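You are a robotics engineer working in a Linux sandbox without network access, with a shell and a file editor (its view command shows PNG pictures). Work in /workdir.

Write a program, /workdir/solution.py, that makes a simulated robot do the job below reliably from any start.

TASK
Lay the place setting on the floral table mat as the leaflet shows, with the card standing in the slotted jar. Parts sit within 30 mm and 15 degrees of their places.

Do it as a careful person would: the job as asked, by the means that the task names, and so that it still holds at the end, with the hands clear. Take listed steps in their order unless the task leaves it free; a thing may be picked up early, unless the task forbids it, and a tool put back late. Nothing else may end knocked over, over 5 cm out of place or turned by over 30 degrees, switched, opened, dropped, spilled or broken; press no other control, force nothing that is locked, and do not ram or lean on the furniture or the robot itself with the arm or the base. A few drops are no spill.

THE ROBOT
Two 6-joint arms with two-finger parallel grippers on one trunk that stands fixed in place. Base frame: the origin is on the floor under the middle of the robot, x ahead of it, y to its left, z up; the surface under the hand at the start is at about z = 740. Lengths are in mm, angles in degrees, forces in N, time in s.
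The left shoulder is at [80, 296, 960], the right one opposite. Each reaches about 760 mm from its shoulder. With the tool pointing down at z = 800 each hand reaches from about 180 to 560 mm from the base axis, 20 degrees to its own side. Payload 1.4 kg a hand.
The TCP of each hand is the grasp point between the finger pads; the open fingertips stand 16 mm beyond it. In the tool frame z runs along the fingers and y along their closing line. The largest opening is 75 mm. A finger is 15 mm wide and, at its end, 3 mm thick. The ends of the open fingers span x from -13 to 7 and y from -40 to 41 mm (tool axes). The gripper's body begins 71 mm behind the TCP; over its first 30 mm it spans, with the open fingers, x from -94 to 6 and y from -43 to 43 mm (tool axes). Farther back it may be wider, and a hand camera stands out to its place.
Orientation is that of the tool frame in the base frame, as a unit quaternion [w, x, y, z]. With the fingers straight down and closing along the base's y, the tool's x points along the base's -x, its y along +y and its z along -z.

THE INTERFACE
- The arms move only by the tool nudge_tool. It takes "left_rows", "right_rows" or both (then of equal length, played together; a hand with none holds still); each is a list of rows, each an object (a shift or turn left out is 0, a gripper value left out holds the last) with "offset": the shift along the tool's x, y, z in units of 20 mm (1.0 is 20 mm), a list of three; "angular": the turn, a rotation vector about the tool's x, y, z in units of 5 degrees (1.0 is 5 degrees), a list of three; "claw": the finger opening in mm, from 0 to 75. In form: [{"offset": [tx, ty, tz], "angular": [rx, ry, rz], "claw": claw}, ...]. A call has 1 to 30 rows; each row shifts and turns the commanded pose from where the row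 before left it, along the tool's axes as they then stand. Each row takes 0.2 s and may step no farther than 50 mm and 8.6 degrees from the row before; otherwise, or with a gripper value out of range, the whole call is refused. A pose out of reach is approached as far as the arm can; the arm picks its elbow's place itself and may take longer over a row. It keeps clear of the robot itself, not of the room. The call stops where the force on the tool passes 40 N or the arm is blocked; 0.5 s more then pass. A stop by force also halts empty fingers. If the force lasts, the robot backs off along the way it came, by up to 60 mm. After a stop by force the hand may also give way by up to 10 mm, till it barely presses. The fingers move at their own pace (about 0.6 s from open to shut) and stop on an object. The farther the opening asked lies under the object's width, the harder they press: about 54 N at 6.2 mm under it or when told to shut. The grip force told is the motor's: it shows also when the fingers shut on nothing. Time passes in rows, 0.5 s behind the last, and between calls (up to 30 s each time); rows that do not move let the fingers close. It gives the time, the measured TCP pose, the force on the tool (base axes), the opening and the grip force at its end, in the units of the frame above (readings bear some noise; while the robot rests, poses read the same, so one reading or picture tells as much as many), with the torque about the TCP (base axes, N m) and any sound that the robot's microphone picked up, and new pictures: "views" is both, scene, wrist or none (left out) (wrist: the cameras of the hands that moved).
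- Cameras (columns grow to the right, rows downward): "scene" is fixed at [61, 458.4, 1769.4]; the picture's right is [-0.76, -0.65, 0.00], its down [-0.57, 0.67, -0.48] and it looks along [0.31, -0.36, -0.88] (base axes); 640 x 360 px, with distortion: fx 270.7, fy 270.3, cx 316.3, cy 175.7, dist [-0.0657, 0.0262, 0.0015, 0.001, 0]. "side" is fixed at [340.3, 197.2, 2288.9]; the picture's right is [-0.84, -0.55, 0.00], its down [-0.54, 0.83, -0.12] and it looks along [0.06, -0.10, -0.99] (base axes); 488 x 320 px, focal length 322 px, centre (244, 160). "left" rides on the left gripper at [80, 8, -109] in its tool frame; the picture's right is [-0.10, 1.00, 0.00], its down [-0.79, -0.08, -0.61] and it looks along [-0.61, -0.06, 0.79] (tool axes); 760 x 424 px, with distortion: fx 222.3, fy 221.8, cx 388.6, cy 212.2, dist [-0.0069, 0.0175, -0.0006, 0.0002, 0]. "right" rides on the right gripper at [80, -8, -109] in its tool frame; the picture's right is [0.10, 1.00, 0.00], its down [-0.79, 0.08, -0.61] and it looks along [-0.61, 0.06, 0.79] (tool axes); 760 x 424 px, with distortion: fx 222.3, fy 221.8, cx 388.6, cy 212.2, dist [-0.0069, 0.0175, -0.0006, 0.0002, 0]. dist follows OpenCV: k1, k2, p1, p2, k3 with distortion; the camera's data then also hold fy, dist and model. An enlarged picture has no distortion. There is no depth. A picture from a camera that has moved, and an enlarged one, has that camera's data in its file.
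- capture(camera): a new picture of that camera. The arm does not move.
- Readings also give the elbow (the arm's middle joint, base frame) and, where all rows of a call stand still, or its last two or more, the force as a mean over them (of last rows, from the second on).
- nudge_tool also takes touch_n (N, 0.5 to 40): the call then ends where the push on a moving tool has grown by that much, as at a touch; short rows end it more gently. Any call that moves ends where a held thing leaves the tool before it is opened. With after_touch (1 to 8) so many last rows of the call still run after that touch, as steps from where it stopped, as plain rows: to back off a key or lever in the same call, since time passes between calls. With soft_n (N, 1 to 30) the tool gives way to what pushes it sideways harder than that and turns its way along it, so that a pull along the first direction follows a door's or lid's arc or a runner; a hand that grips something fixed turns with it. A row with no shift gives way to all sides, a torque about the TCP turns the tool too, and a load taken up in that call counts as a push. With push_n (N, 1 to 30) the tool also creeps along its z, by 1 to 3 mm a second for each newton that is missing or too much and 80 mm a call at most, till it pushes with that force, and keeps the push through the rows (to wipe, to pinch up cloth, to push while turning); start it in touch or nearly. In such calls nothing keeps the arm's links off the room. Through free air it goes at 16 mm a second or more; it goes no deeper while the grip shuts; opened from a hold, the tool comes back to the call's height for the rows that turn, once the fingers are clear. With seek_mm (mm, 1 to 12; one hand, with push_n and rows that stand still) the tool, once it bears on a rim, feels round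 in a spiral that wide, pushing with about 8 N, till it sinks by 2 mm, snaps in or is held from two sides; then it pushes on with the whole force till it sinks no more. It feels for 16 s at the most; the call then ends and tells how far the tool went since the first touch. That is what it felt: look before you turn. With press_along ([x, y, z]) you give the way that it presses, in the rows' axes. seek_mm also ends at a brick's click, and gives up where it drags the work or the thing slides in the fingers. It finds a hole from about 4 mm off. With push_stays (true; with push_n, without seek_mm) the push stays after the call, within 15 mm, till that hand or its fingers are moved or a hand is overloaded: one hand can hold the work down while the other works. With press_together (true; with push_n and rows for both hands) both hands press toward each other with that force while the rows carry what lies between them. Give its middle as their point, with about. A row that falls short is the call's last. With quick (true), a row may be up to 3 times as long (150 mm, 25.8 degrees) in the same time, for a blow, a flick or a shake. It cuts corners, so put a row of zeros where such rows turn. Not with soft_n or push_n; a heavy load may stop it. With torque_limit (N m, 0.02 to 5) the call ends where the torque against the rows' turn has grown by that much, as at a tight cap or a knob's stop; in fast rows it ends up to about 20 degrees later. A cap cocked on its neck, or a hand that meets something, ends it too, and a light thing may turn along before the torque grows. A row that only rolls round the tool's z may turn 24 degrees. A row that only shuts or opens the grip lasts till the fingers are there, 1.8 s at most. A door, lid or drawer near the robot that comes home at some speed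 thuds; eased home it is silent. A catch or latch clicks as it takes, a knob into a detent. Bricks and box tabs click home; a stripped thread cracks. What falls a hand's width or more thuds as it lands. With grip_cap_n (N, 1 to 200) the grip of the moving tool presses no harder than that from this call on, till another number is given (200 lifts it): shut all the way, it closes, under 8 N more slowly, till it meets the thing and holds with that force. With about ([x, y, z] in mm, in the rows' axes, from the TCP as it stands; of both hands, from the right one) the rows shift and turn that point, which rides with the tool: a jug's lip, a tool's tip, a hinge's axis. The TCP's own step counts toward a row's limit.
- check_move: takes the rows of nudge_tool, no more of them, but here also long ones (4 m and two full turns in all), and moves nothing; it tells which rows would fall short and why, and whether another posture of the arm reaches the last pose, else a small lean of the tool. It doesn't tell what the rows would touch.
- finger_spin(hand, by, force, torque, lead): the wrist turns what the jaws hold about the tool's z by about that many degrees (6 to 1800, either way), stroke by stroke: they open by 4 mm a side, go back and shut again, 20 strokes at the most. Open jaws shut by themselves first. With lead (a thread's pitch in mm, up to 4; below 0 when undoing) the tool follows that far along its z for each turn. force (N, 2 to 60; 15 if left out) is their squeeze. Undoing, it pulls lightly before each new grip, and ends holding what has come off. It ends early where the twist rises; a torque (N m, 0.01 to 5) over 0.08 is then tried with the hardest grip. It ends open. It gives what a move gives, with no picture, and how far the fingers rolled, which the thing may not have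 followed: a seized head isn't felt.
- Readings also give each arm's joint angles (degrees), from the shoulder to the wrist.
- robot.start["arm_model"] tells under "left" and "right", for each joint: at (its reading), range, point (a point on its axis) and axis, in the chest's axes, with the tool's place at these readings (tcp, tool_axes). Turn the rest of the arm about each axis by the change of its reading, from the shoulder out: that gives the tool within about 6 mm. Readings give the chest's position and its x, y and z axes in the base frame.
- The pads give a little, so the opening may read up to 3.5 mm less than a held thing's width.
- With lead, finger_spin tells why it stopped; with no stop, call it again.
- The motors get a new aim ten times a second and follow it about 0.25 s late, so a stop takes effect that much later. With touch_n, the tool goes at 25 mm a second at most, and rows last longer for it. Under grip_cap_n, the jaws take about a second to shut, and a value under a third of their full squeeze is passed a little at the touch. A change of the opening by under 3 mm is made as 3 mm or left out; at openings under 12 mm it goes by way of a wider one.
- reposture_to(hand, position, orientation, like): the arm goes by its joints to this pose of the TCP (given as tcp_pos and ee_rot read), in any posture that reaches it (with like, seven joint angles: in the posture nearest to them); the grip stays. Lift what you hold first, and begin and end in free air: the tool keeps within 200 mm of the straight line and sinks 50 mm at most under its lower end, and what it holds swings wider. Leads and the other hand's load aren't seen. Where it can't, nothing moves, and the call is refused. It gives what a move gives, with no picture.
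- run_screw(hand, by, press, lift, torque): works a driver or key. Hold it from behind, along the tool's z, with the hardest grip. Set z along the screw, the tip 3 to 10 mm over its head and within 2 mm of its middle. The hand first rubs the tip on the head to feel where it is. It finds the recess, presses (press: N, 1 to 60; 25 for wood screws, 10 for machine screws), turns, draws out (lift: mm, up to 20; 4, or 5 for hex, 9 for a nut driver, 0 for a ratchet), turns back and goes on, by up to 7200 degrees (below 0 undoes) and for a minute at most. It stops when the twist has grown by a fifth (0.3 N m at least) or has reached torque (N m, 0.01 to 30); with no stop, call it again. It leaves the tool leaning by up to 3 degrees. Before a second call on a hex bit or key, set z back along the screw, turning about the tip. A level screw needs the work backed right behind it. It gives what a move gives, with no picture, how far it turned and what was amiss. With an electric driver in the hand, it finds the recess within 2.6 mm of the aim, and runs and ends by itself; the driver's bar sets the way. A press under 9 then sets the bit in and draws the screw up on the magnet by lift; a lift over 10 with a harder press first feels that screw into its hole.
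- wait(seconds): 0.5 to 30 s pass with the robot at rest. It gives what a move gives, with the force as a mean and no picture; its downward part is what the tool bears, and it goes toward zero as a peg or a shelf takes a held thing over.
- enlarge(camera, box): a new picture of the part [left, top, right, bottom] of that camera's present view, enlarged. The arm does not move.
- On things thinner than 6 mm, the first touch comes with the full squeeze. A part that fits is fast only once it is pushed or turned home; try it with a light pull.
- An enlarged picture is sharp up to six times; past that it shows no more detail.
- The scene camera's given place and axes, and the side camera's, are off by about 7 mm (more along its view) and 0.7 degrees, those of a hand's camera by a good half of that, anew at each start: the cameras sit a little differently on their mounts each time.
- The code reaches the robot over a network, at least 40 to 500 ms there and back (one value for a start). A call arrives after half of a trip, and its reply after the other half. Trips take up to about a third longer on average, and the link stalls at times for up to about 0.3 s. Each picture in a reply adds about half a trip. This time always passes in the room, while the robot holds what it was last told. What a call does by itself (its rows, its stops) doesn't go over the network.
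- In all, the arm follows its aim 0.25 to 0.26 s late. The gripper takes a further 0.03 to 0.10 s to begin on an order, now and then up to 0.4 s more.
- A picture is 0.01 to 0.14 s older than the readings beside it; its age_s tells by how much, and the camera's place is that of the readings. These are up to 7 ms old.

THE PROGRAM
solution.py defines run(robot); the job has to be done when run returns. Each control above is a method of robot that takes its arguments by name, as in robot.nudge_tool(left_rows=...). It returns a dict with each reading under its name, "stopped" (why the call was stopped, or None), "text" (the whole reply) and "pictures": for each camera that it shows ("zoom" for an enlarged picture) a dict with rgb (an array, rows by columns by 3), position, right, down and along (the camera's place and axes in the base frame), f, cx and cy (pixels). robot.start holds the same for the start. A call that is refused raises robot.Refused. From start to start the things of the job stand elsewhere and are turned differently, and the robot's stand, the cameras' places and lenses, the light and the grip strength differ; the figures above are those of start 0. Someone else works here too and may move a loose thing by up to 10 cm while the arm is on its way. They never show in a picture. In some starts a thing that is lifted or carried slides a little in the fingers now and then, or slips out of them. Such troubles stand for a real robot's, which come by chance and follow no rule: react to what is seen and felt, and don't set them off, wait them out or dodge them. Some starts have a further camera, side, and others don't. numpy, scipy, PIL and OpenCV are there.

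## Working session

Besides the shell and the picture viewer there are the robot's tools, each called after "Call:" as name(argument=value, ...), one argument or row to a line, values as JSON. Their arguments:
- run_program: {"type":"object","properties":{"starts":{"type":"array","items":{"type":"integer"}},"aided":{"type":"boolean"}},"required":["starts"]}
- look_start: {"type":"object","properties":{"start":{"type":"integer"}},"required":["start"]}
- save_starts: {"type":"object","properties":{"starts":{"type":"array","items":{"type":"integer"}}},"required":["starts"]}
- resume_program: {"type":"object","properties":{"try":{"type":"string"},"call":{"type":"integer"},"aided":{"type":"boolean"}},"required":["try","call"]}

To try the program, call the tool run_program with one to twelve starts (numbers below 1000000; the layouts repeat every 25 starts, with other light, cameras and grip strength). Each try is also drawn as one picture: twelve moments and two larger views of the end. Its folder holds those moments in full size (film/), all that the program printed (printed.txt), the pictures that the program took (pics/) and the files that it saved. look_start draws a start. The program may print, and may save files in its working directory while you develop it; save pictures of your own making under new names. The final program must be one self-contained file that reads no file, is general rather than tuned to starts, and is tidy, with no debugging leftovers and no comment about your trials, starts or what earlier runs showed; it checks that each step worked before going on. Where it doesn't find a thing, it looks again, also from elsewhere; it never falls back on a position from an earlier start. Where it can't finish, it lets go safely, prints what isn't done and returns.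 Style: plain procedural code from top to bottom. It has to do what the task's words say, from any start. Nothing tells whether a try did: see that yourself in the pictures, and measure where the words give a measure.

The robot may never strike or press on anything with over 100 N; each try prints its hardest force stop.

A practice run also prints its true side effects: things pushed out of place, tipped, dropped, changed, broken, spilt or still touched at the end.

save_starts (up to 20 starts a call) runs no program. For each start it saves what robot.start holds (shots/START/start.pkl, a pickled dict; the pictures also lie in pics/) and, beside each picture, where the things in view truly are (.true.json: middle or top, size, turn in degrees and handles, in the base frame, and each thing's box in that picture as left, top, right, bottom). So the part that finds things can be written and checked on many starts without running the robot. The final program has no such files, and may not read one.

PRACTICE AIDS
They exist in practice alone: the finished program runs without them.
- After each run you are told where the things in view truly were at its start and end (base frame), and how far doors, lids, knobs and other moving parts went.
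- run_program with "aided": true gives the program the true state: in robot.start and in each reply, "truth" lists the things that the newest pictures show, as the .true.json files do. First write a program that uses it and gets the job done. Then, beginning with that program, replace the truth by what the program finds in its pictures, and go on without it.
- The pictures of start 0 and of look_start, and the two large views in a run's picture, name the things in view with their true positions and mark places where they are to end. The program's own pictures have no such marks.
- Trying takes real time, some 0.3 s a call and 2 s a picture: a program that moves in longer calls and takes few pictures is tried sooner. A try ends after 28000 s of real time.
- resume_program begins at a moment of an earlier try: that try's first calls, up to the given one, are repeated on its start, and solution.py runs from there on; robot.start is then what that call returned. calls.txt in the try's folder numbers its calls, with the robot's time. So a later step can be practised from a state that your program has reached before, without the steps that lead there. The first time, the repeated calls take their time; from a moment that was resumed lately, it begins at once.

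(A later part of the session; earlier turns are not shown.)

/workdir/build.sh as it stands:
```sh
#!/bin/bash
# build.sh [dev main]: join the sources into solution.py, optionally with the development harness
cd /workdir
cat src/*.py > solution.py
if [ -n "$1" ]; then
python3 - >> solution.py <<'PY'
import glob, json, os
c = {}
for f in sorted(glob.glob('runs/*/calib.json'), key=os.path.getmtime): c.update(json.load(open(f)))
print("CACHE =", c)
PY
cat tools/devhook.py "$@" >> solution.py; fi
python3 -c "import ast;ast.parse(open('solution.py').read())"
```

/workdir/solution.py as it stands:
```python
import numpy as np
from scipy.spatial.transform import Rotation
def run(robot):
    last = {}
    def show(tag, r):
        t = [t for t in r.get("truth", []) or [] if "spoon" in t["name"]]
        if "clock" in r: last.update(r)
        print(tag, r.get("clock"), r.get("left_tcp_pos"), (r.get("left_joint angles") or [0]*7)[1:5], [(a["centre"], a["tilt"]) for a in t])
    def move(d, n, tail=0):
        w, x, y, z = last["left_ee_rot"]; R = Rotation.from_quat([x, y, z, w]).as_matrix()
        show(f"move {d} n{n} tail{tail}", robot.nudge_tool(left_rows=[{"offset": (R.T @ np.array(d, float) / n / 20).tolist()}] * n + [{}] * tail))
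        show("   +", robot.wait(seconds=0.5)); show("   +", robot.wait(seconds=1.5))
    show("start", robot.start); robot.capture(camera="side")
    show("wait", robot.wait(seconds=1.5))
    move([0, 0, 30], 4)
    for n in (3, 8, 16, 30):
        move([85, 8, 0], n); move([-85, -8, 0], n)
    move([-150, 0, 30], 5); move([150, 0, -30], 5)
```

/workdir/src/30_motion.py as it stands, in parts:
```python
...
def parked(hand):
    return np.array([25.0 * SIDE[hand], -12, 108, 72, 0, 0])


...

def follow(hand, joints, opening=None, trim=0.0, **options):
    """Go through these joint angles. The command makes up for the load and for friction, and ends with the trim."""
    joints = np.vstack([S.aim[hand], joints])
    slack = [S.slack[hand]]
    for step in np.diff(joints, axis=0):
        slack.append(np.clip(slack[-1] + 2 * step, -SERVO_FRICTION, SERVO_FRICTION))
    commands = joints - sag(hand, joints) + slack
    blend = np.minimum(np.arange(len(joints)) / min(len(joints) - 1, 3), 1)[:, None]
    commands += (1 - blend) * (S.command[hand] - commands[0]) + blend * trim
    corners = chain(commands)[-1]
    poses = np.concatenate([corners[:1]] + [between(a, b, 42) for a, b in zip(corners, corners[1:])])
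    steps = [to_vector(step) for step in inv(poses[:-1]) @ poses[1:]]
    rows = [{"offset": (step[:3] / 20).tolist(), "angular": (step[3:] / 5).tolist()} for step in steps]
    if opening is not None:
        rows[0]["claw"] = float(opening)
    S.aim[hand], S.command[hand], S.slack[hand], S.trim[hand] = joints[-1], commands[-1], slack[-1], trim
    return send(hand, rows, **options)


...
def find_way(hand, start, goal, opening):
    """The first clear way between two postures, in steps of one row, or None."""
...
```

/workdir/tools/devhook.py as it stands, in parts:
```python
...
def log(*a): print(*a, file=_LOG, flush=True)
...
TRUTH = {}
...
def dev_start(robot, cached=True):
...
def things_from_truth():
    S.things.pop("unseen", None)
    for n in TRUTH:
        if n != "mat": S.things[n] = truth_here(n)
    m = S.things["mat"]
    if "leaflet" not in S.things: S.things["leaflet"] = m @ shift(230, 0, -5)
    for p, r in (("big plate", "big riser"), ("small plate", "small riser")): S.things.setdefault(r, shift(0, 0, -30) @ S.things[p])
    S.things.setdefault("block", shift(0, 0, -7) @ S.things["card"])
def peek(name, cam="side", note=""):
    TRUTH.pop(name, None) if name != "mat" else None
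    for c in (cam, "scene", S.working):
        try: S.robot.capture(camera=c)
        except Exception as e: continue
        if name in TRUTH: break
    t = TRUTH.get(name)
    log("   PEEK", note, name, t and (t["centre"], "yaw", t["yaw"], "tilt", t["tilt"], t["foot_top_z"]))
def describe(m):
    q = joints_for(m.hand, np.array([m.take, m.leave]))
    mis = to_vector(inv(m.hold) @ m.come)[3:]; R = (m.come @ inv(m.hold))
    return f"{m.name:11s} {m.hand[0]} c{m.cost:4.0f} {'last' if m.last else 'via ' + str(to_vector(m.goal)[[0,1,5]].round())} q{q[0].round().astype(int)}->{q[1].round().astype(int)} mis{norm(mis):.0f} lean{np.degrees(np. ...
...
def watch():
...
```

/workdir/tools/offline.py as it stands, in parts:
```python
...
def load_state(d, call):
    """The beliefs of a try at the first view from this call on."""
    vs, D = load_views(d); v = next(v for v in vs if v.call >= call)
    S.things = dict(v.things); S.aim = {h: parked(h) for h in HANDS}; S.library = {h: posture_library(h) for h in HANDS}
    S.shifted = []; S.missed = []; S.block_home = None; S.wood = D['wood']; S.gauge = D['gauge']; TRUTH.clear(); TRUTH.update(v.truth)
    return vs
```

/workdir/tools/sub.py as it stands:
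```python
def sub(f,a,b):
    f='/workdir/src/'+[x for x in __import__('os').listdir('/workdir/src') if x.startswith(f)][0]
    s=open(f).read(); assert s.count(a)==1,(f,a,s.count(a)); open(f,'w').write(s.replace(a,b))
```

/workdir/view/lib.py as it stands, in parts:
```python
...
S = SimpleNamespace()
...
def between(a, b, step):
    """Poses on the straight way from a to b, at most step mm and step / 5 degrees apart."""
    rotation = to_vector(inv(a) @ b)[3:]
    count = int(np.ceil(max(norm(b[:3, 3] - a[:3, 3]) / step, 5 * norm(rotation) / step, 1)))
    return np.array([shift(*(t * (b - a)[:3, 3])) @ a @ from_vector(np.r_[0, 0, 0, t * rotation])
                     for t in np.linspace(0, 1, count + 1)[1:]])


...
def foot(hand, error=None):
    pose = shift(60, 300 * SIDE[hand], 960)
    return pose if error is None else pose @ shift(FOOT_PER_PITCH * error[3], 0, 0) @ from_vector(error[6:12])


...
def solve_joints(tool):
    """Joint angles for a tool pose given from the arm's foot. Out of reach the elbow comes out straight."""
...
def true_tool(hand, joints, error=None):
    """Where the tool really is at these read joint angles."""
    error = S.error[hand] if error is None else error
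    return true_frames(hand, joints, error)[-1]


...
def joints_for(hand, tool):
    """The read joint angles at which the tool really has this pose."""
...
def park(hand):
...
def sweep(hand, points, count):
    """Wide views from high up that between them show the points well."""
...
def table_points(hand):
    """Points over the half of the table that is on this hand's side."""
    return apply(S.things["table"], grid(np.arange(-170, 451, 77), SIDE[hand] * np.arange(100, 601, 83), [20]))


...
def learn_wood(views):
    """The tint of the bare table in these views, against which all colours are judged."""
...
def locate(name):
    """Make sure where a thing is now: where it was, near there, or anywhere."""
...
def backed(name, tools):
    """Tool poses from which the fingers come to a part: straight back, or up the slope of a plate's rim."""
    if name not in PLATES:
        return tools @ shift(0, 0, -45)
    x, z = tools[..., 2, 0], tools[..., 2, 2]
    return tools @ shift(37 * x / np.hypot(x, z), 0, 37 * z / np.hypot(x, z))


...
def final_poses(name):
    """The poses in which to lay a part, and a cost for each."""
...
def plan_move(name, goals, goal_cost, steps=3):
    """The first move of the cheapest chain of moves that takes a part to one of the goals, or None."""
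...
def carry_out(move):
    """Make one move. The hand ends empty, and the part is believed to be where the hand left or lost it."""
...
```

```bash
cd /workdir; cp src_good3/30_motion.py src/30_motion.py; cat > /tmp/e.py <<'EOF'
exec(open('/workdir/tools/sub.py').read())
sub('30', '''def follow(hand, joints, opening=None, trim=0.0, **options):
    """Go through these joint angles. The command makes up for the load and for friction, and ends with the trim."""
    joints = np.vstack([S.aim[hand], joints])
''', '''def slowed(hand, joints):
    """The same way in smaller steps where the arm is nearly straight: moved fast there, it strays from its readings."""
    elbow_error = solve_joints(inv(foot(hand)) @ true_tool(hand, joints))[:, 2] - joints[:, 2]
    counts = np.minimum(1 + np.abs(np.diff(elbow_error)) // 0.9, 8).astype(int)
    return np.vstack([joints[0]] + [np.linspace(a, b, count + 1)[1:] for a, b, count in zip(joints, joints[1:], counts)])


def follow(hand, joints, opening=None, trim=0.0, **options):
    """Go through these joint angles. The command makes up for the load and for friction, and ends with the trim."""
    joints = slowed(hand, np.vstack([S.aim[hand], joints]))
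''')
EOF
python /tmp/e.py; cat > /tmp/s.py <<'EOF'
exec(open('/workdir/tools/offline.py').read())
for d in ('043_start116','043_start191','042_start139'):
    load_state('runs/'+d, 28); print(d, S.error['left'][:12].round(1), S.error['right'][3].round(1))
    q = np.array([[10,43,83,22,2,-87],[10,52,73,24,2,-87],[5,63,63,24,-3,-94],[5,75,48,26,-2,-94],[8,69,34,45,0,-90],[8,72,29,49,0,-90],[10,11,125,12,0,-90]],float)
    print((solve_joints(inv(foot('left')) @ true_tool('left', q)) - q)[:,1:4].round(1).tolist())
load_state('runs/043_start116', 28)
m = plan_move('spoon', *final_poses('spoon'), 2); print(describe(m), len(m.way), len(slowed('left', m.way)))
a = joints_for('left', between(backed('spoon', m.take), m.take, 4)); print(len(a), len(slowed('left', a)))
w = find_way('left', parked('left'), a[0], 30); print(len(w), len(slowed('left', w)))
EOF
python /tmp/s.py; python - <<'EOF'
import json,glob,numpy as np
e=[]
for f in glob.glob('/workdir/runs/*/calib.json'):
    for k,c in json.load(open(f)).items(): e+= [c['left'][3],c['right'][3]]
print(len(e), np.sort(np.round(e,1)))
EOF
```

```text
043_start116 [ 0.3 -0.4  0.2 -6.1  1.   1.2  0.4 -0.5  1.2  0.2 -1.   0. ] 0.1
[[-6.3, 9.4, -9.3], [-6.8, 10.9, -10.4], [-7.5, 13.2, -11.9], [-9.6, 18.1, -14.6], [-14.4, 26.5, -18.2], [-17.1, 31.8, -20.9], [-6.3, 6.1, -6.2]]
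043_start191 [ 0.2 -0.3  0.3 -6.2  0.9  1.2 -0.6 -0.3  2.4  0.2 -1.   0. ] 0.3
[[-6.8, 9.9, -9.5], [-7.3, 11.5, -10.6], [-8.0, 13.9, -12.3], [-10.3, 19.1, -15.1], [-15.2, 27.6, -18.7], [-17.9, 33.1, -21.5], [-6.8, 6.3, -6.1]]
042_start139 [-0.1 -0.2 -0.1 -0.6 -0.  -0.7 -0.7 -1.2  0.7  0.1 -1.1 -0. ] 2.3
[[-1.5, 1.4, -0.7], [-1.6, 1.6, -0.9], [-1.6, 1.9, -1.1], [-1.9, 2.6, -1.5], [-2.5, 3.6, -1.9], [-2.8, 4.4, -2.3], [-1.8, 0.8, -0.2]]
spoon       l c 120 via [401. 399. -91.] q[  4  76  46  28  -3 -94]->[ 34  34 133 -12  19 -61] mis0 lean0 at[-34.  -9.  19.] 27 42
12 13
14 14
74 [-6.2 -6.1 -6.1 -6.  -5.9 -5.8 -4.9 -4.8 -4.7 -4.7 -4.4 -4.2 -3.6 -3.4
 -3.3 -3.1 -2.7 -2.6 -2.4 -2.2 -2.2 -2.1 -2.  -1.9 -1.9 -1.6 -1.5 -1.4
 -1.2 -0.8 -0.7 -0.6 -0.6 -0.6 -0.5 -0.1  0.1  0.1  0.2  0.2  0.3  0.3
  0.3  0.4  0.5  0.6  0.8  0.9  0.9  0.9  1.   1.1  1.1  1.1  1.1  1.4
  1.5  1.8  2.2  2.3  2.3  2.4  2.4  2.4  2.6  2.7  2.8  2.8  2.9  3.
  3.2  3.4  5.   5.6]
```

```bash
cd /workdir; cat > tools/main_spoon.py <<'EOF'
@guarded
def run(robot):
    global take, glide, set_fingers
    dev_start(robot, True); things_from_truth(); watch()
    S.wood["left"] = S.wood["right"] = learn_wood(sweep("left", table_points("left"), 2))
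    carry_out(plan_move("big plate", *final_poses("big plate"), 1))
    S.wood["left"] = S.wood["right"] = learn_wood(sweep("left", table_points("left"), 2))
    _take, _glide = take, glide
    name = max(CUTLERY, key=lambda n: S.things[n][0, 3])
    def take(m):
        peek(m.name, note="before"); log("   z axis", m.take[:3, 2].round(2), "y axis", m.take[:3, 1].round(2), "take", m.take[:3, 3])
        r = _take(m)
        peek(m.name, note="after")
        return r
    def glide(*a, **k):
        r = _glide(*a, **k); t = TRUTH.get(name); log("      true", t and (t["centre"], t["tilt"])); return r
    for _ in range(4):
        locate(name)
        move = plan_move(name, *final_poses(name), 2)
        if move is None: break
        carry_out(move)
        if S.things[name][0, 3] < 560: break
    park("left"); peek(name, note="end")
EOF
./build.sh tools/main_spoon.py
```

```text
(no output)
```

Call:
run_program(
  starts=[191,116,141],
  aided=true,
)

```text
start 191: the program ran to its end; ended at 165 s after 48 calls; force stops 0; side effects: none; picture: runs/047_start191/film.png
truly, at the start (base frame, mm): blue-rimmed plate middle [286.0, 332.0, 780.0], turned -89.0 degrees; small lattice plate middle [289.0, -397.0, 780.0], turned -99.0 degrees; blue floral bowl middle [527.0, -450.0, 774.0], turned 131.0 degrees; bamboo fork middle [482.0, 346.0, 764.0], turned -15.0 degrees; bamboo spoon middle [700.0, 288.0, 746.0], turned -171.0 degrees; green glass middle [465.0, -600.0, 790.0], turned -106.0 degrees; slotted jar middle [619.0, 511.0, 761.0], turned -129.0 degrees; green-edged card middle [614.0, 244.0, 774.0], turned -88.0 degrees; plate riser middle [289.0, -397.0, 755.0], turned -99.0 degrees; cutlery rest middle [516.0, 378.0, 749.0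], turned -92.0 degrees; floral table mat middle [366.0, -50.0, 742.0], turned -90.0 degrees; card block middle [614.0, 244.0, 750.0], turned -88.0 degrees; place setting leaflet middle [698.0, -50.0, 873.0], turned -81.0 degrees
truly, at the end (base frame, mm): blue-rimmed plate middle [345.0, -47.0, 755.0], turned -91.0 degrees; small lattice plate middle [289.0, -397.0, 780.0], turned -99.0 degrees; blue floral bowl middle [527.0, -450.0, 774.0], turned 131.0 degrees; bamboo fork middle [482.0, 346.0, 764.0], turned -15.0 degrees; bamboo spoon middle [778.0, 281.0, 746.0], turned -171.0 degrees; green glass middle [465.0, -600.0, 790.0], turned -106.0 degrees; slotted jar middle [619.0, 511.0, 761.0], turned -129.0 degrees; green-edged card middle [614.0, 244.0, 774.0], turned -88.0 degrees; plate riser middle [286.0, 332.0, 755.0], turned -89.0 degrees; cutlery rest middle [516.0, 378.0, 749.0], turned -92.0 degrees; floral table mat middle [366.0, -50.0, 742.0], turned -90.0 degrees

start 116: the program ran to its end; ended at 144 s after 45 calls; force stops 0; side effects: none; picture: runs/047_start116/film.png
truly, at the start (base frame, mm): blue-rimmed plate middle [286.0, 332.0, 780.0], turned -89.0 degrees; small lattice plate middle [289.0, -397.0, 780.0], turned -99.0 degrees; blue floral bowl middle [527.0, -450.0, 774.0], turned 131.0 degrees; bamboo fork middle [482.0, 346.0, 764.0], turned -15.0 degrees; bamboo spoon middle [700.0, 288.0, 746.0], turned -171.0 degrees; green glass middle [465.0, -600.0, 790.0], turned -106.0 degrees; slotted jar middle [619.0, 511.0, 761.0], turned -129.0 degrees; green-edged card middle [614.0, 244.0, 774.0], turned -88.0 degrees; cutlery rest middle [516.0, 378.0, 749.0], turned -92.0 degrees; floral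 table mat middle [366.0, -50.0, 742.0], turned -90.0 degrees; card block middle [614.0, 244.0, 750.0], turned -88.0 degrees; place setting leaflet middle [698.0, -50.0, 873.0], turned -81.0 degrees
truly, at the end (base frame, mm): blue-rimmed plate middle [342.0, -50.0, 755.0], turned -91.0 degrees; small lattice plate middle [289.0, -397.0, 780.0], turned -99.0 degrees; blue floral bowl middle [527.0, -450.0, 774.0], turned 131.0 degrees; bamboo fork middle [482.0, 346.0, 764.0], turned -15.0 degrees; bamboo spoon middle [297.0, 148.0, 751.0], turned 90.0 degrees; green glass middle [465.0, -600.0, 790.0], turned -106.0 degrees; slotted jar middle [619.0, 511.0, 761.0], turned -129.0 degrees; green-edged card middle [614.0, 244.0, 774.0], turned -88.0 degrees; plate riser middle [286.0, 332.0, 755.0], turned -89.0 degrees; cutlery rest middle [516.0, 378.0, 749.0], turned -92.0 degrees; floral table mat middle [366.0, -50.0, 742.0], turned -90.0 degrees

start 141: the program ran to its end; ended at 288 s after 83 calls; force stops 0; side effects: none; picture: runs/047_start141/film.png
truly, at the start (base frame, mm): blue-rimmed plate middle [286.0, 332.0, 780.0], turned -89.0 degrees; small lattice plate middle [289.0, -397.0, 780.0], turned -99.0 degrees; blue floral bowl middle [527.0, -450.0, 774.0], turned 131.0 degrees; bamboo fork middle [482.0, 346.0, 764.0], turned -15.0 degrees; bamboo spoon middle [700.0, 288.0, 746.0], turned -171.0 degrees; green glass middle [465.0, -600.0, 790.0], turned -106.0 degrees; slotted jar middle [619.0, 511.0, 761.0], turned -129.0 degrees; green-edged card middle [614.0, 244.0, 774.0], turned -88.0 degrees; floral table mat middle [366.0, -50.0, 742.0], turned -90.0 degrees; cutlery rest middle [516.0, 378.0, 749.0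], turned -92.0 degrees
truly, at the end (base frame, mm): blue-rimmed plate middle [340.0, -46.0, 755.0], turned -91.0 degrees; small lattice plate middle [289.0, -397.0, 780.0], turned -99.0 degrees; blue floral bowl middle [527.0, -450.0, 774.0], turned 131.0 degrees; bamboo fork middle [482.0, 346.0, 764.0], turned -15.0 degrees; bamboo spoon middle [398.0, 393.0, 746.0], turned 180.0 degrees; green glass middle [465.0, -600.0, 790.0], turned -106.0 degrees; slotted jar middle [619.0, 511.0, 761.0], turned -129.0 degrees; green-edged card middle [614.0, 244.0, 774.0], turned -88.0 degrees; plate riser middle [286.0, 332.0, 755.0], turned -89.0 degrees; cutlery rest middle [516.0, 378.0, 749.0], turned -92.0 degrees; floral table mat middle [366.0, -50.0, 742.0], turned -90.0 degrees
```

```bash
cd /workdir; for s in 191 116 141; do echo == $s; sed -n '/plan_move.*spoon/,$p' runs/047_start$s/log.txt | cut -c1-200 | head -42; done; cat runs/047_start141/calib.json | cut -c1-200
```

```text
== 191
plan_move @27 spoon       l c 119 via [299. 148. 179.] q[  6  75  47  29 -12 -93]->[ -7  39 117  14  33 -16] mis0 lean0 at[-79. -10.  20.] out0 (10s)
#28 t98 l n14 [659.3 353.5 794.1] miss [-0.   1.1 -1.7] q [  5.  63.  64.  24. -13. -94.] F [-5.2, 0.0, 1.4] op 30.2 0.1   
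#29 t99 l n2 [658.8 353.  793.9] miss [-0.6  0.6 -1.8] q [  5.  63.  63.  25. -13. -94.] F [-0.8, 0.3, 0.1] op 30.2 0.1   
#30 t100 l n2 [660.4 352.1 796.6] miss [ 1.1 -0.4  0.9] q [  5.  63.  63.  25. -13. -94.] F [-0.9, 0.0, 1.6] op 30.2 0.2   
#31 enlarge {'camera': 'left', 'box': [0, 0, 760, 424]}
glance @31 spoon 0.00 seen0.5 moved[-0.  0.] [705 288 740 -82] err[-78  14   0] yaw-0 (0s)
come_to @31 FAILED (1s)
#32 t105 l n10 [710.3 254.3 970.4] miss [ 0.7  0.7 -3.1] q [  2.  55.  53.  20.  10. -80.] F [-0.3, 0.2, -0.4] op 30.2 0.0   
#33 enlarge {'camera': 'left', 'box': [285, 0, 760, 265]}
#34 t112 l n25 [697.3 335.5 949.5] miss [0.5 0.  1. ] q [ -7.  62.  45.  22. -31.  63.] F [0.2, 0.3, 0.4] op 30.2 0.1   
#35 enlarge {'camera': 'left', 'box': [0, 15, 542, 317]}
search @35 spoon v2 0.18 seen1.0 [750 241 740 -39] err[-32 -32   0] yaw43 next[] (4s)
#36 t120 l n8 [611.3 294.9 918.9] miss [0.  0.5 0.8] q [-15.  60.  49.  46. -46.  55.] F [0.5, -0.2, 0.6] op 30.2 0.0   
#37 capture {'camera': 'left'}
#38 t124 l n12 [ 688.   154.9 1050.3] miss [ 0.8 -0.  -0.4] q [-21.  49.  53.  23. -20. 108.] F [-0.4, -0.3, -1.1] op 30.2 0.0   
#39 capture {'camera': 'left'}
#40 t131 l n30 [738.1 255.8 980.3] miss [1.3 0.4 2.3] q [  2.  60.  49.  12.   9. -92.] F [0.6, 0.2, 0.6] op 30.2 0.1   
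#41 t133 l n3 [738.  255.9 980.2] miss [1.2 0.4 2.2] q [  2.  60.  49.  13.   9. -92.] F [-0.5, -1.1, -0.5] op 30.2 0.0   
#42 capture {'camera': 'left'}
search @42 spoon v3 0.56 seen1.0 [784 282 740 -82] err[1 8 0] yaw-1 next[0.46, 0.36] (9s)
#43 t145 l n5 [738.3 256.1 979.7] miss [1.4 0.7 1.7] q [  2.  60.  49.  13.   9. -92.] F [-0.5, 0.8, 0.8] op 30.2 0.0   
#44 enlarge {'camera': 'left', 'box': [287, 5, 760, 269]}
#45 t153 l n30 [720.5 291.9 992.1] miss [ 0.5  0.1 -0.1] q [ -6.  51.  72. -11.  -9.  94.] F [0.3, 0.7, -0.3] op 30.2 0.0   
#46 enlarge {'camera': 'left', 'box': [0, 63, 376, 273]}
search @46 spoon v2 0.68 seen1.0 [785 278 740 -82] err[2 5 0] yaw-0 next[0.35] (6s)
plan_move @46 spoon NONE (0s)
#47 t165 l n21 [ 256.6  402.5 1015.2] miss [ 1.2 -0.3  0.6] q [ 25. -12. 108.  72.   0.  -0.] F [0.6, 0.1, 0.2] op 30.2 0.1   
#48 capture {'camera': 'side'}
   PEEK end spoon ([778.0, 281.0, 746.0], 'yaw', -171.0, 'tilt', 0, [740.0, 753.0])
== 116
plan_move @29 spoon       l c 113 via [299. 150. 179.] q[  5  76  45  29  -3 -94]->[ -8  39 117  26  35  -9] mis0 lean0 at[-34.  -9.  19.] out0 (8s)
#30 t110 l n11 [665.4 316.8 794.5] miss [ 1.1 -0.2 -1. ] q [  5.  63.  63.  24.  -3. -94.] F [0.7, 0.8, -0.1] op 30.4 0.0   
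#31 enlarge {'camera': 'left', 'box': [168, 0, 643, 265]}
glance @31 spoon 0.79 seen0.8 moved[-3.  3.] [701 291 740 -82] err[-3  8  0] yaw-0 (0s)
#32 t112 l n1 [661.5 319.5 792.9] miss [ 0.2 -0.  -2.6] q [  5.  63.  65.  23.  -2. -94.] F [4.1, -0.3, -0.6] op 30.4 0.1   
      true ([700.0, 288.0, 746.0], 0)
#33 capture {'camera': 'side'}
   PEEK before spoon ([700.0, 288.0, 746.0], 'yaw', -171.0, 'tilt', 0, [740.0, 753.0])
   z axis [ 0.6  0.1 -0.8] y axis [-0.8 -0.1 -0.6] take [687.4 323.4 759. ]
#34 t116 l n12 [687.8 322.4 768.3] miss [ 0.4 -1.   9.2] q [  5.  74.  48.  29.  -2. -94.] F [-7.9, -0.8, 4.7] op 30.2 0.1   
      true ([700.0, 288.0, 746.0], 0)
#35 t117 l n5 [692.9 323.6 765.9] miss [ 5.5  0.2 14.8] q [  5.  75.  48.  26.  -2. -94.] F [0.1, 0.4, 2.1] op 20.3 0.0   
      true ([703.0, 288.0, 746.0], 0)
#36 t119 l n1 [694.3 324.  765.9] miss [ 6.9  0.6 14.9] q [  5.  75.  47.  26.  -2. -94.] F [-0.5, -0.4, 1.2] op 11.3 54.0 {'grip_cap_n': 200}  
take @36 spoon True width 11.3 (0s)
#37 capture {'camera': 'side'}
   PEEK after spoon ([709.0, 289.0, 747.0], 'yaw', -172.0, 'tilt', 8, [737.0, 757.0])
#38 t126 l n30 [670.2 313.3 843.1] miss [336.  154.7  54.2] q [  5.  62.  54.  34.   1. -89.] F [2.9, 0.4, -1.2] op 11.3 53.7   
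#39 t133 l n30 [334.3 157.5 798.1] miss [ 0.1 -1.1  9.1] q [ -8.  33. 116.  32.  35. -10.] F [1.2, 0.0, 0.6] op 11.3 54.1   
#40 t134 l n1 [335.2 158.  789.1] miss [ 1.  -0.6  0.2] q [ -8.  35. 116.  31.  35. -10.] F [-0.6, 0.4, 0.1] op 11.3 53.4   
#41 t137 l n7 [333.7 157.5 768. ] miss [ 0.3 -1.2  4. ] q [ -8.  38. 117.  26.  35. -10.] F [-0.2, -0.2, 2.1] op 11.3 53.9   
      true ([297.0, 148.0, 752.0], 10)
#42 t138 l n1 [334.4 153.7 770.9] miss [ 1.  -4.9  6.9] q [ -8.  39. 116.  27.  37. -10.] F [0.7, 1.1, 3.8] op 30.2 0.1   
#43 t140 l n7 [333.4 183.4 801.9] miss [-0.4 -1.7  1.5] q [ -3.  33. 115.  36.  36.  -4.] F [-0.4, -0.6, -0.4] op 30.2 0.2   
      true ([297.0, 148.0, 751.0], 0)
#44 t144 l n13 [ 257.   401.3 1014.5] miss [ 0.5 -1.1  0.6] q [ 25. -12. 108.  72.  -0.  -0.] F [1.3, -0.3, -0.5] op 30.2 0.0   
#45 capture {'camera': 'side'}
   PEEK end spoon ([297.0, 148.0, 751.0], 'yaw', 90.0, 'tilt', 0, [745.0, 758.0])
== 141
plan_move @68 spoon       l c 139 via [398. 398. -90.] q[  6  78  44  28   8 -93]->[ 35  36 130  -4  28 -58] mis0 lean0 at[-13.  -9.  19.] out0 (22s)
#69 t260 l n26 [661.8 300.6 794.5] miss [-0.9 -0.  -0.8] q [  6.  64.  63.  23.   9. -93.] F [-0.9, -0.4, 0.5] op 29.8 0.0   
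#70 enlarge {'camera': 'left', 'box': [125, 0, 634, 284]}
glance @70 spoon 0.69 seen0.9 moved[-0.  3.] [701 288 740 -81] err[-1  4  0] yaw0 (1s)
#71 t262 l n1 [661.1 302.2 794.1] miss [-1.1 -0.8 -1.2] q [  6.  64.  63.  23.   9. -93.] F [2.4, 0.0, 0.1] op 29.8 0.0   
      true ([700.0, 288.0, 746.0], 0)
#72 capture {'camera': 'side'}
   PEEK before spoon ([700.0, 288.0, 746.0], 'yaw', -171.0, 'tilt', 0, [740.0, 753.0])
   z axis [ 0.6 -0.1 -0.8] y axis [-0.8 -0.1 -0.6] take [689.  298.6 759.4]
#73 t265 l n14 [688.9 299.3 766.5] miss [-0.2  0.7  7. ] q [  6.  76.  45.  29.   9. -93.] F [-3.0, 1.1, 2.2] op 29.6 0.0   
      true ([700.0, 288.0, 746.0], 0)
#74 t267 l n5 [693.6 299.8 764.1] miss [ 4.5  1.2 12.7] q [  6.  78.  43.  27.   9. -93.] F [2.0, -0.2, 0.9] op 19.5 0.0   
      true ([702.0, 288.0, 746.0], 0)
#75 t268 l n1 [694.6 299.8 763.3] miss [ 5.5  1.2 11.9] q [  6.  78.  44.  27.   9. -93.] F [-0.7, 0.1, 2.2] op 11.2 54.3 {'grip_cap_n': 200}  
take @75 spoon True width 11.2 (0s)
#76 capture {'camera': 'side'}
   PEEK after spoon ([707.0, 288.0, 747.0], 'yaw', -171.0, 'tilt', 6, [738.0, 756.0])
#77 t274 l n30 [657.8 308.6 842.9] miss [ 268.7 -102.7   58.3] q [  7.  59.  62.  29.  10. -91.] F [4.5, -0.6, -1.1] op 11.2 54.5   
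#78 t280 l n22 [389.1 410.7 784. ] miss [-0.  -0.5 -0.5] q [ 35.  31. 130.   1.  28. -58.] F [0.2, 0.3, 0.3] op 11.2 54.1   
#79 t282 l n7 [390.1 409.4 762.8] miss [ 1.1 -1.7  3.3] q [ 35.  36. 131.  -5.  29. -58.] F [-2.3, -1.4, 5.2] op 11.2 54.2   
      true ([399.0, 393.0, 747.0], 7)
#80 t282 l n1 [394.1 411.  766.2] miss [ 5.  -0.1  6.6] q [ 35.  36. 130.  -5.  30. -58.] F [0.2, 1.1, 1.6] op 30.2 0.2   
#81 t284 l n7 [364.  417.2 796.7] miss [ 0.7 -2.4  1.3] q [ 39.  27. 133.   4.  30. -54.] F [0.7, 0.8, 0.1] op 30.2 0.0   
      true ([398.0, 393.0, 746.0], 0)
#82 t288 l n14 [ 258.1  397.5 1013.6] miss [ 0.5 -4.8 -0.1] q [ 24. -12. 108.  72.  -0.  -1.] F [0.6, -0.7, -0.7] op 30.2 0.1   
#83 capture {'camera': 'side'}
   PEEK end spoon ([398.0, 393.0, 746.0], 'yaw', 180.0, 'tilt', 0, [740.0, 753.0])
{"222.3_388.6_212.2_214_-300": {"left": [0.30406302653712186, -0.0346723545459505, -0.13019150572268193, -6.067957285601384, 0.9147673925695434, 1.0741577088776149, 0.20384396575035202, -1.22405764149
```

```bash
cd /workdir; sed -n '20,36p' runs/047_start191/log.txt | cut -c1-200; ls runs/047_start191/film; cat runs/047_start191/printed.txt; sed -n 25,32p runs/047_start191/calls.txt; grep -l "moved" runs/*/printed.txt | head
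```

```text
#16 t44 r n3 [ 425.2 -148.3  764.6] miss [ 0.3 -2.  -7.2] q [  1.  67.  79.  53. -71. -34.] F [2.3, -0.4, -0.8] op 3.4 54.1   
#17 t45 r n1 [ 424.6 -148.6  766.2] miss [-0.3 -2.3 -5.6] q [  1.  67.  78.  55. -71. -35.] F [-0.3, -0.1, -0.4] op 13.2 0.1   
#18 t47 r n6 [ 446.7 -173.8  784.6] miss [-0.2 -0.9 -0.6] q [ -2.  72.  64.  73. -70. -44.] F [-0.9, 1.1, 0.8] op 13.2 0.0   
#19 t52 r n16 [ 259.3 -393.3 1008.7] miss [ 1.8 -0.2  0.8] q [-25. -12. 108.  72.  -0.  -0.] F [2.2, -0.6, 1.6] op 13.2 0.0   
#20 t56 l n15 [519.4 192.7 937.1] miss [ 2.1  0.  -1.5] q [ -2.  40.  69.  65.  17. -99.] F [-0.4, -0.1, 1.2] op 74.9 0.1   
#21 capture {'camera': 'left'}
#22 t62 l n28 [397.1 416.5 966.8] miss [0.3 0.  0.1] q [  6.  18.  92.  70. -13.  87.] F [1.1, 0.3, 0.3] op 74.9 0.1   
#23 capture {'camera': 'left'}
#24 t70 l n27 [710.  253.8 973.3] miss [ 0.4  0.2 -0.2] q [  2.  55.  53.  19.  10. -81.] F [-1.1, 0.1, 0.1] op 74.9 0.1   
#25 enlarge {'camera': 'left', 'box': [292, 0, 760, 261]}
#26 t74 l n11 [622.7 315.4 863.7] miss [1.6 0.1 0.7] q [ 17.  71.  46.  44.  50. -87.] F [-1.7, 0.1, 0.5] op 74.9 0.0   
#27 enlarge {'camera': 'left', 'box': [200, 91, 574, 300]}
search @27 spoon v2 0.74 seen1.0 [705 288 740 -82] err[0 6 0] yaw-0 next[0.55, 0.22] (8s)
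plan_move @27 spoon       l c 119 via [299. 148. 179.] q[  6  75  47  29 -12 -93]->[ -7  39 117  14  33 -16] mis0 lean0 at[-79. -10.  20.] out0 (10s)
#28 t98 l n14 [659.3 353.5 794.1] miss [-0.   1.1 -1.7] q [  5.  63.  64.  24. -13. -94.] F [-5.2, 0.0, 1.4] op 30.2 0.1   
#29 t99 l n2 [658.8 353.  793.9] miss [-0.6  0.6 -1.8] q [  5.  63.  63.  25. -13. -94.] F [-0.8, 0.3, 0.1] op 30.2 0.1   
#30 t100 l n2 [660.4 352.1 796.6] miss [ 1.1 -0.4  0.9] q [  5.  63.  63.  25. -13. -94.] F [-0.9, 0.0, 1.6] op 30.2 0.2   
00_0s.png
01_11s.png
02_20s.png
03_32s.png
04_44s.png
05_62s.png
06_70s.png
07_105s.png
08_120s.png
09_145s.png
10_153s.png
11_165s.png
25 69.9 s enlarge
26 73.8 s nudge_tool
27 74.0 s enlarge
28 98.2 s nudge_tool
29 99.3 s nudge_tool
30 100.4 s nudge_tool
31 100.6 s enlarge
32 104.7 s nudge_tool
runs/018_start23/printed.txt
```

View /workdir/runs/047_start191/film.png

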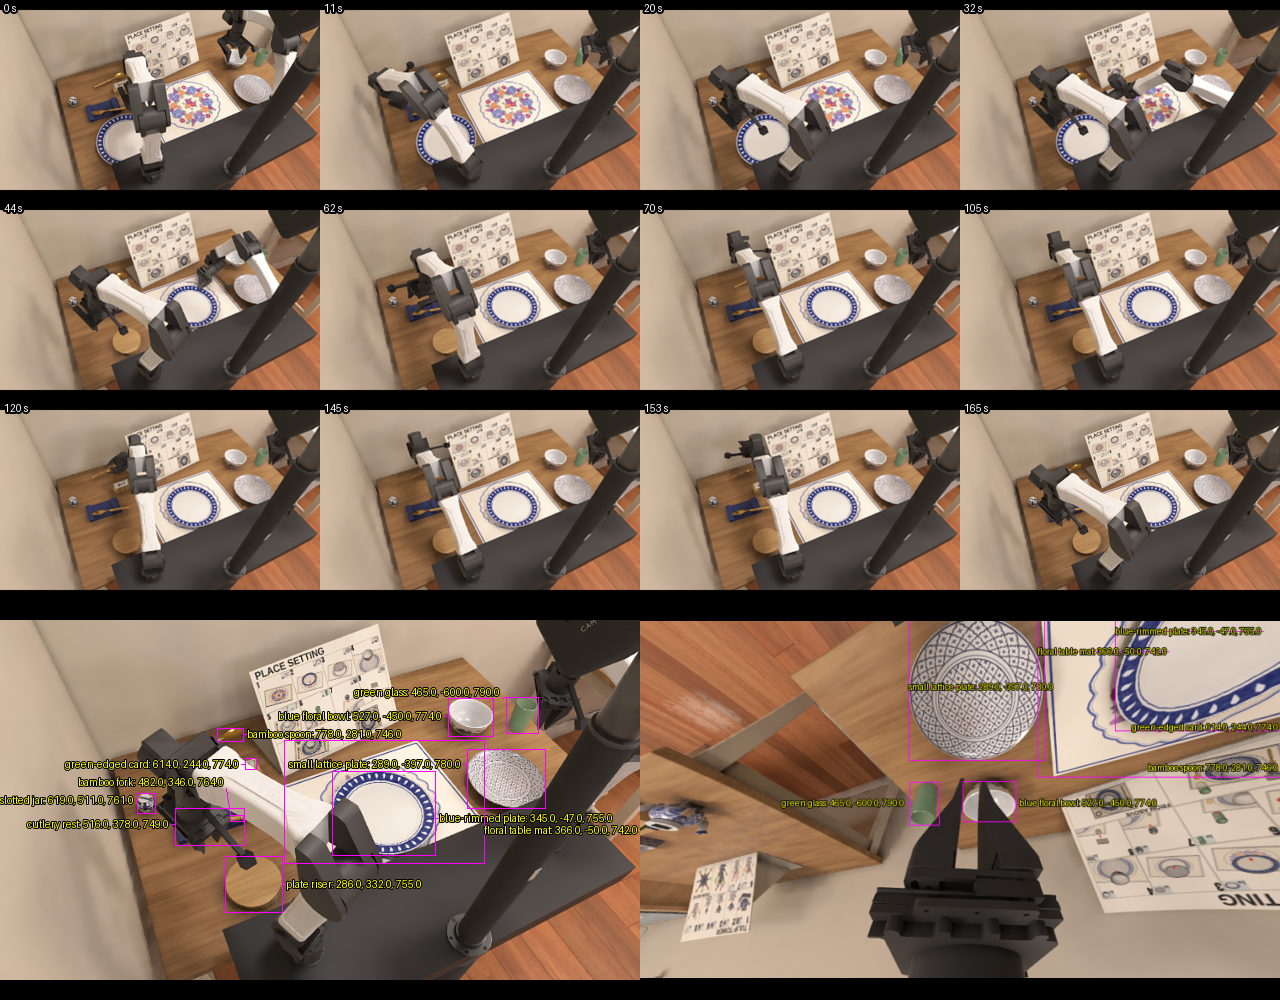

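```bash
cd /workdir; ./build.sh; python -m pyflakes solution.py 2>/dev/null; grep -n "truth\|open(\|log(\|CACHE" solution.py; wc -l solution.py; rm -rf src_good4; cp -r src src_good4; cp solution.py view/solution_good4.py; diff solution.py view/solution_good3.py
```

```text
683:    return np.log(view.rgb[..., 2] + 30)
712:    red, pale = sample(np.log(view.rgb[..., 0] + 30), pixels), sample(paleness(view), pixels)
877:    return -np.diff(np.log(rgb + 8), axis=-1)
900:        level = np.log(rgb + 20)
1950 solution.py
419,425d418
< def slowed(hand, joints):
<     """The same way in smaller steps where the arm is nearly straight: moved fast there, it strays from its readings."""
<     elbow_error = solve_joints(inv(foot(hand)) @ true_tool(hand, joints))[:, 2] - joints[:, 2]
<     counts = np.minimum(1 + np.abs(np.diff(elbow_error)) // 0.9, 8).astype(int)
<     return np.vstack([joints[0]] + [np.linspace(a, b, count + 1)[1:] for a, b, count in zip(joints, joints[1:], counts)])
< 
< 
428c421
<     joints = slowed(hand, np.vstack([S.aim[hand], joints]))
---
>     joints = np.vstack([S.aim[hand], joints])
1279,1280c1272,1273
<         leans = (-36, -30, -24, -18, -9, 0, 9, 18, 24, 30, 36)
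<         rows = grid(sides, (-82, -58, -34, -10), zero, [6.5], leans, np.arange(-52.5, 53, 10.5), zero, (-30, -15, 0, 15, 30), zero)
---
>         rows = grid(sides, (-82, -58, -34, -10), zero, [6.5], (-24, -18, -9, 0, 9, 18, 24), np.arange(-52.5, 53, 10.5), zero,
>                     (-30, -15, 0, 15, 30), zero)
1292,1294c1285
<         # The more the fingers lean and twist, the more likely the upper one is to shut over the round handle.
<         slant = np.abs(lean) + np.abs(twist) / 2
<         cost += lean ** 2 / 30 + np.abs(np.abs(x) - 10) / 8 + np.where(slant < 40, 6 * np.maximum(slant - 32, 0), np.inf)
---
>         cost += lean ** 2 / 30 + np.abs(np.abs(x) - 10) / 8
1642c1633
<     reached = reached and norm(aim_miss(hand)[:3]) < (16 if name in CUTLERY else 12)
---
>     reached = reached and norm(aim_miss(hand)[:3]) < 12
1653,1655d1643
<         # Empty fingers come away shut: opened beside a handle, they would push it off.
<         if name in CUTLERY and opening_now(hand) < 1:
<             glide(hand, backed(name, move.take), 7, trim=S.trim[hand])
```

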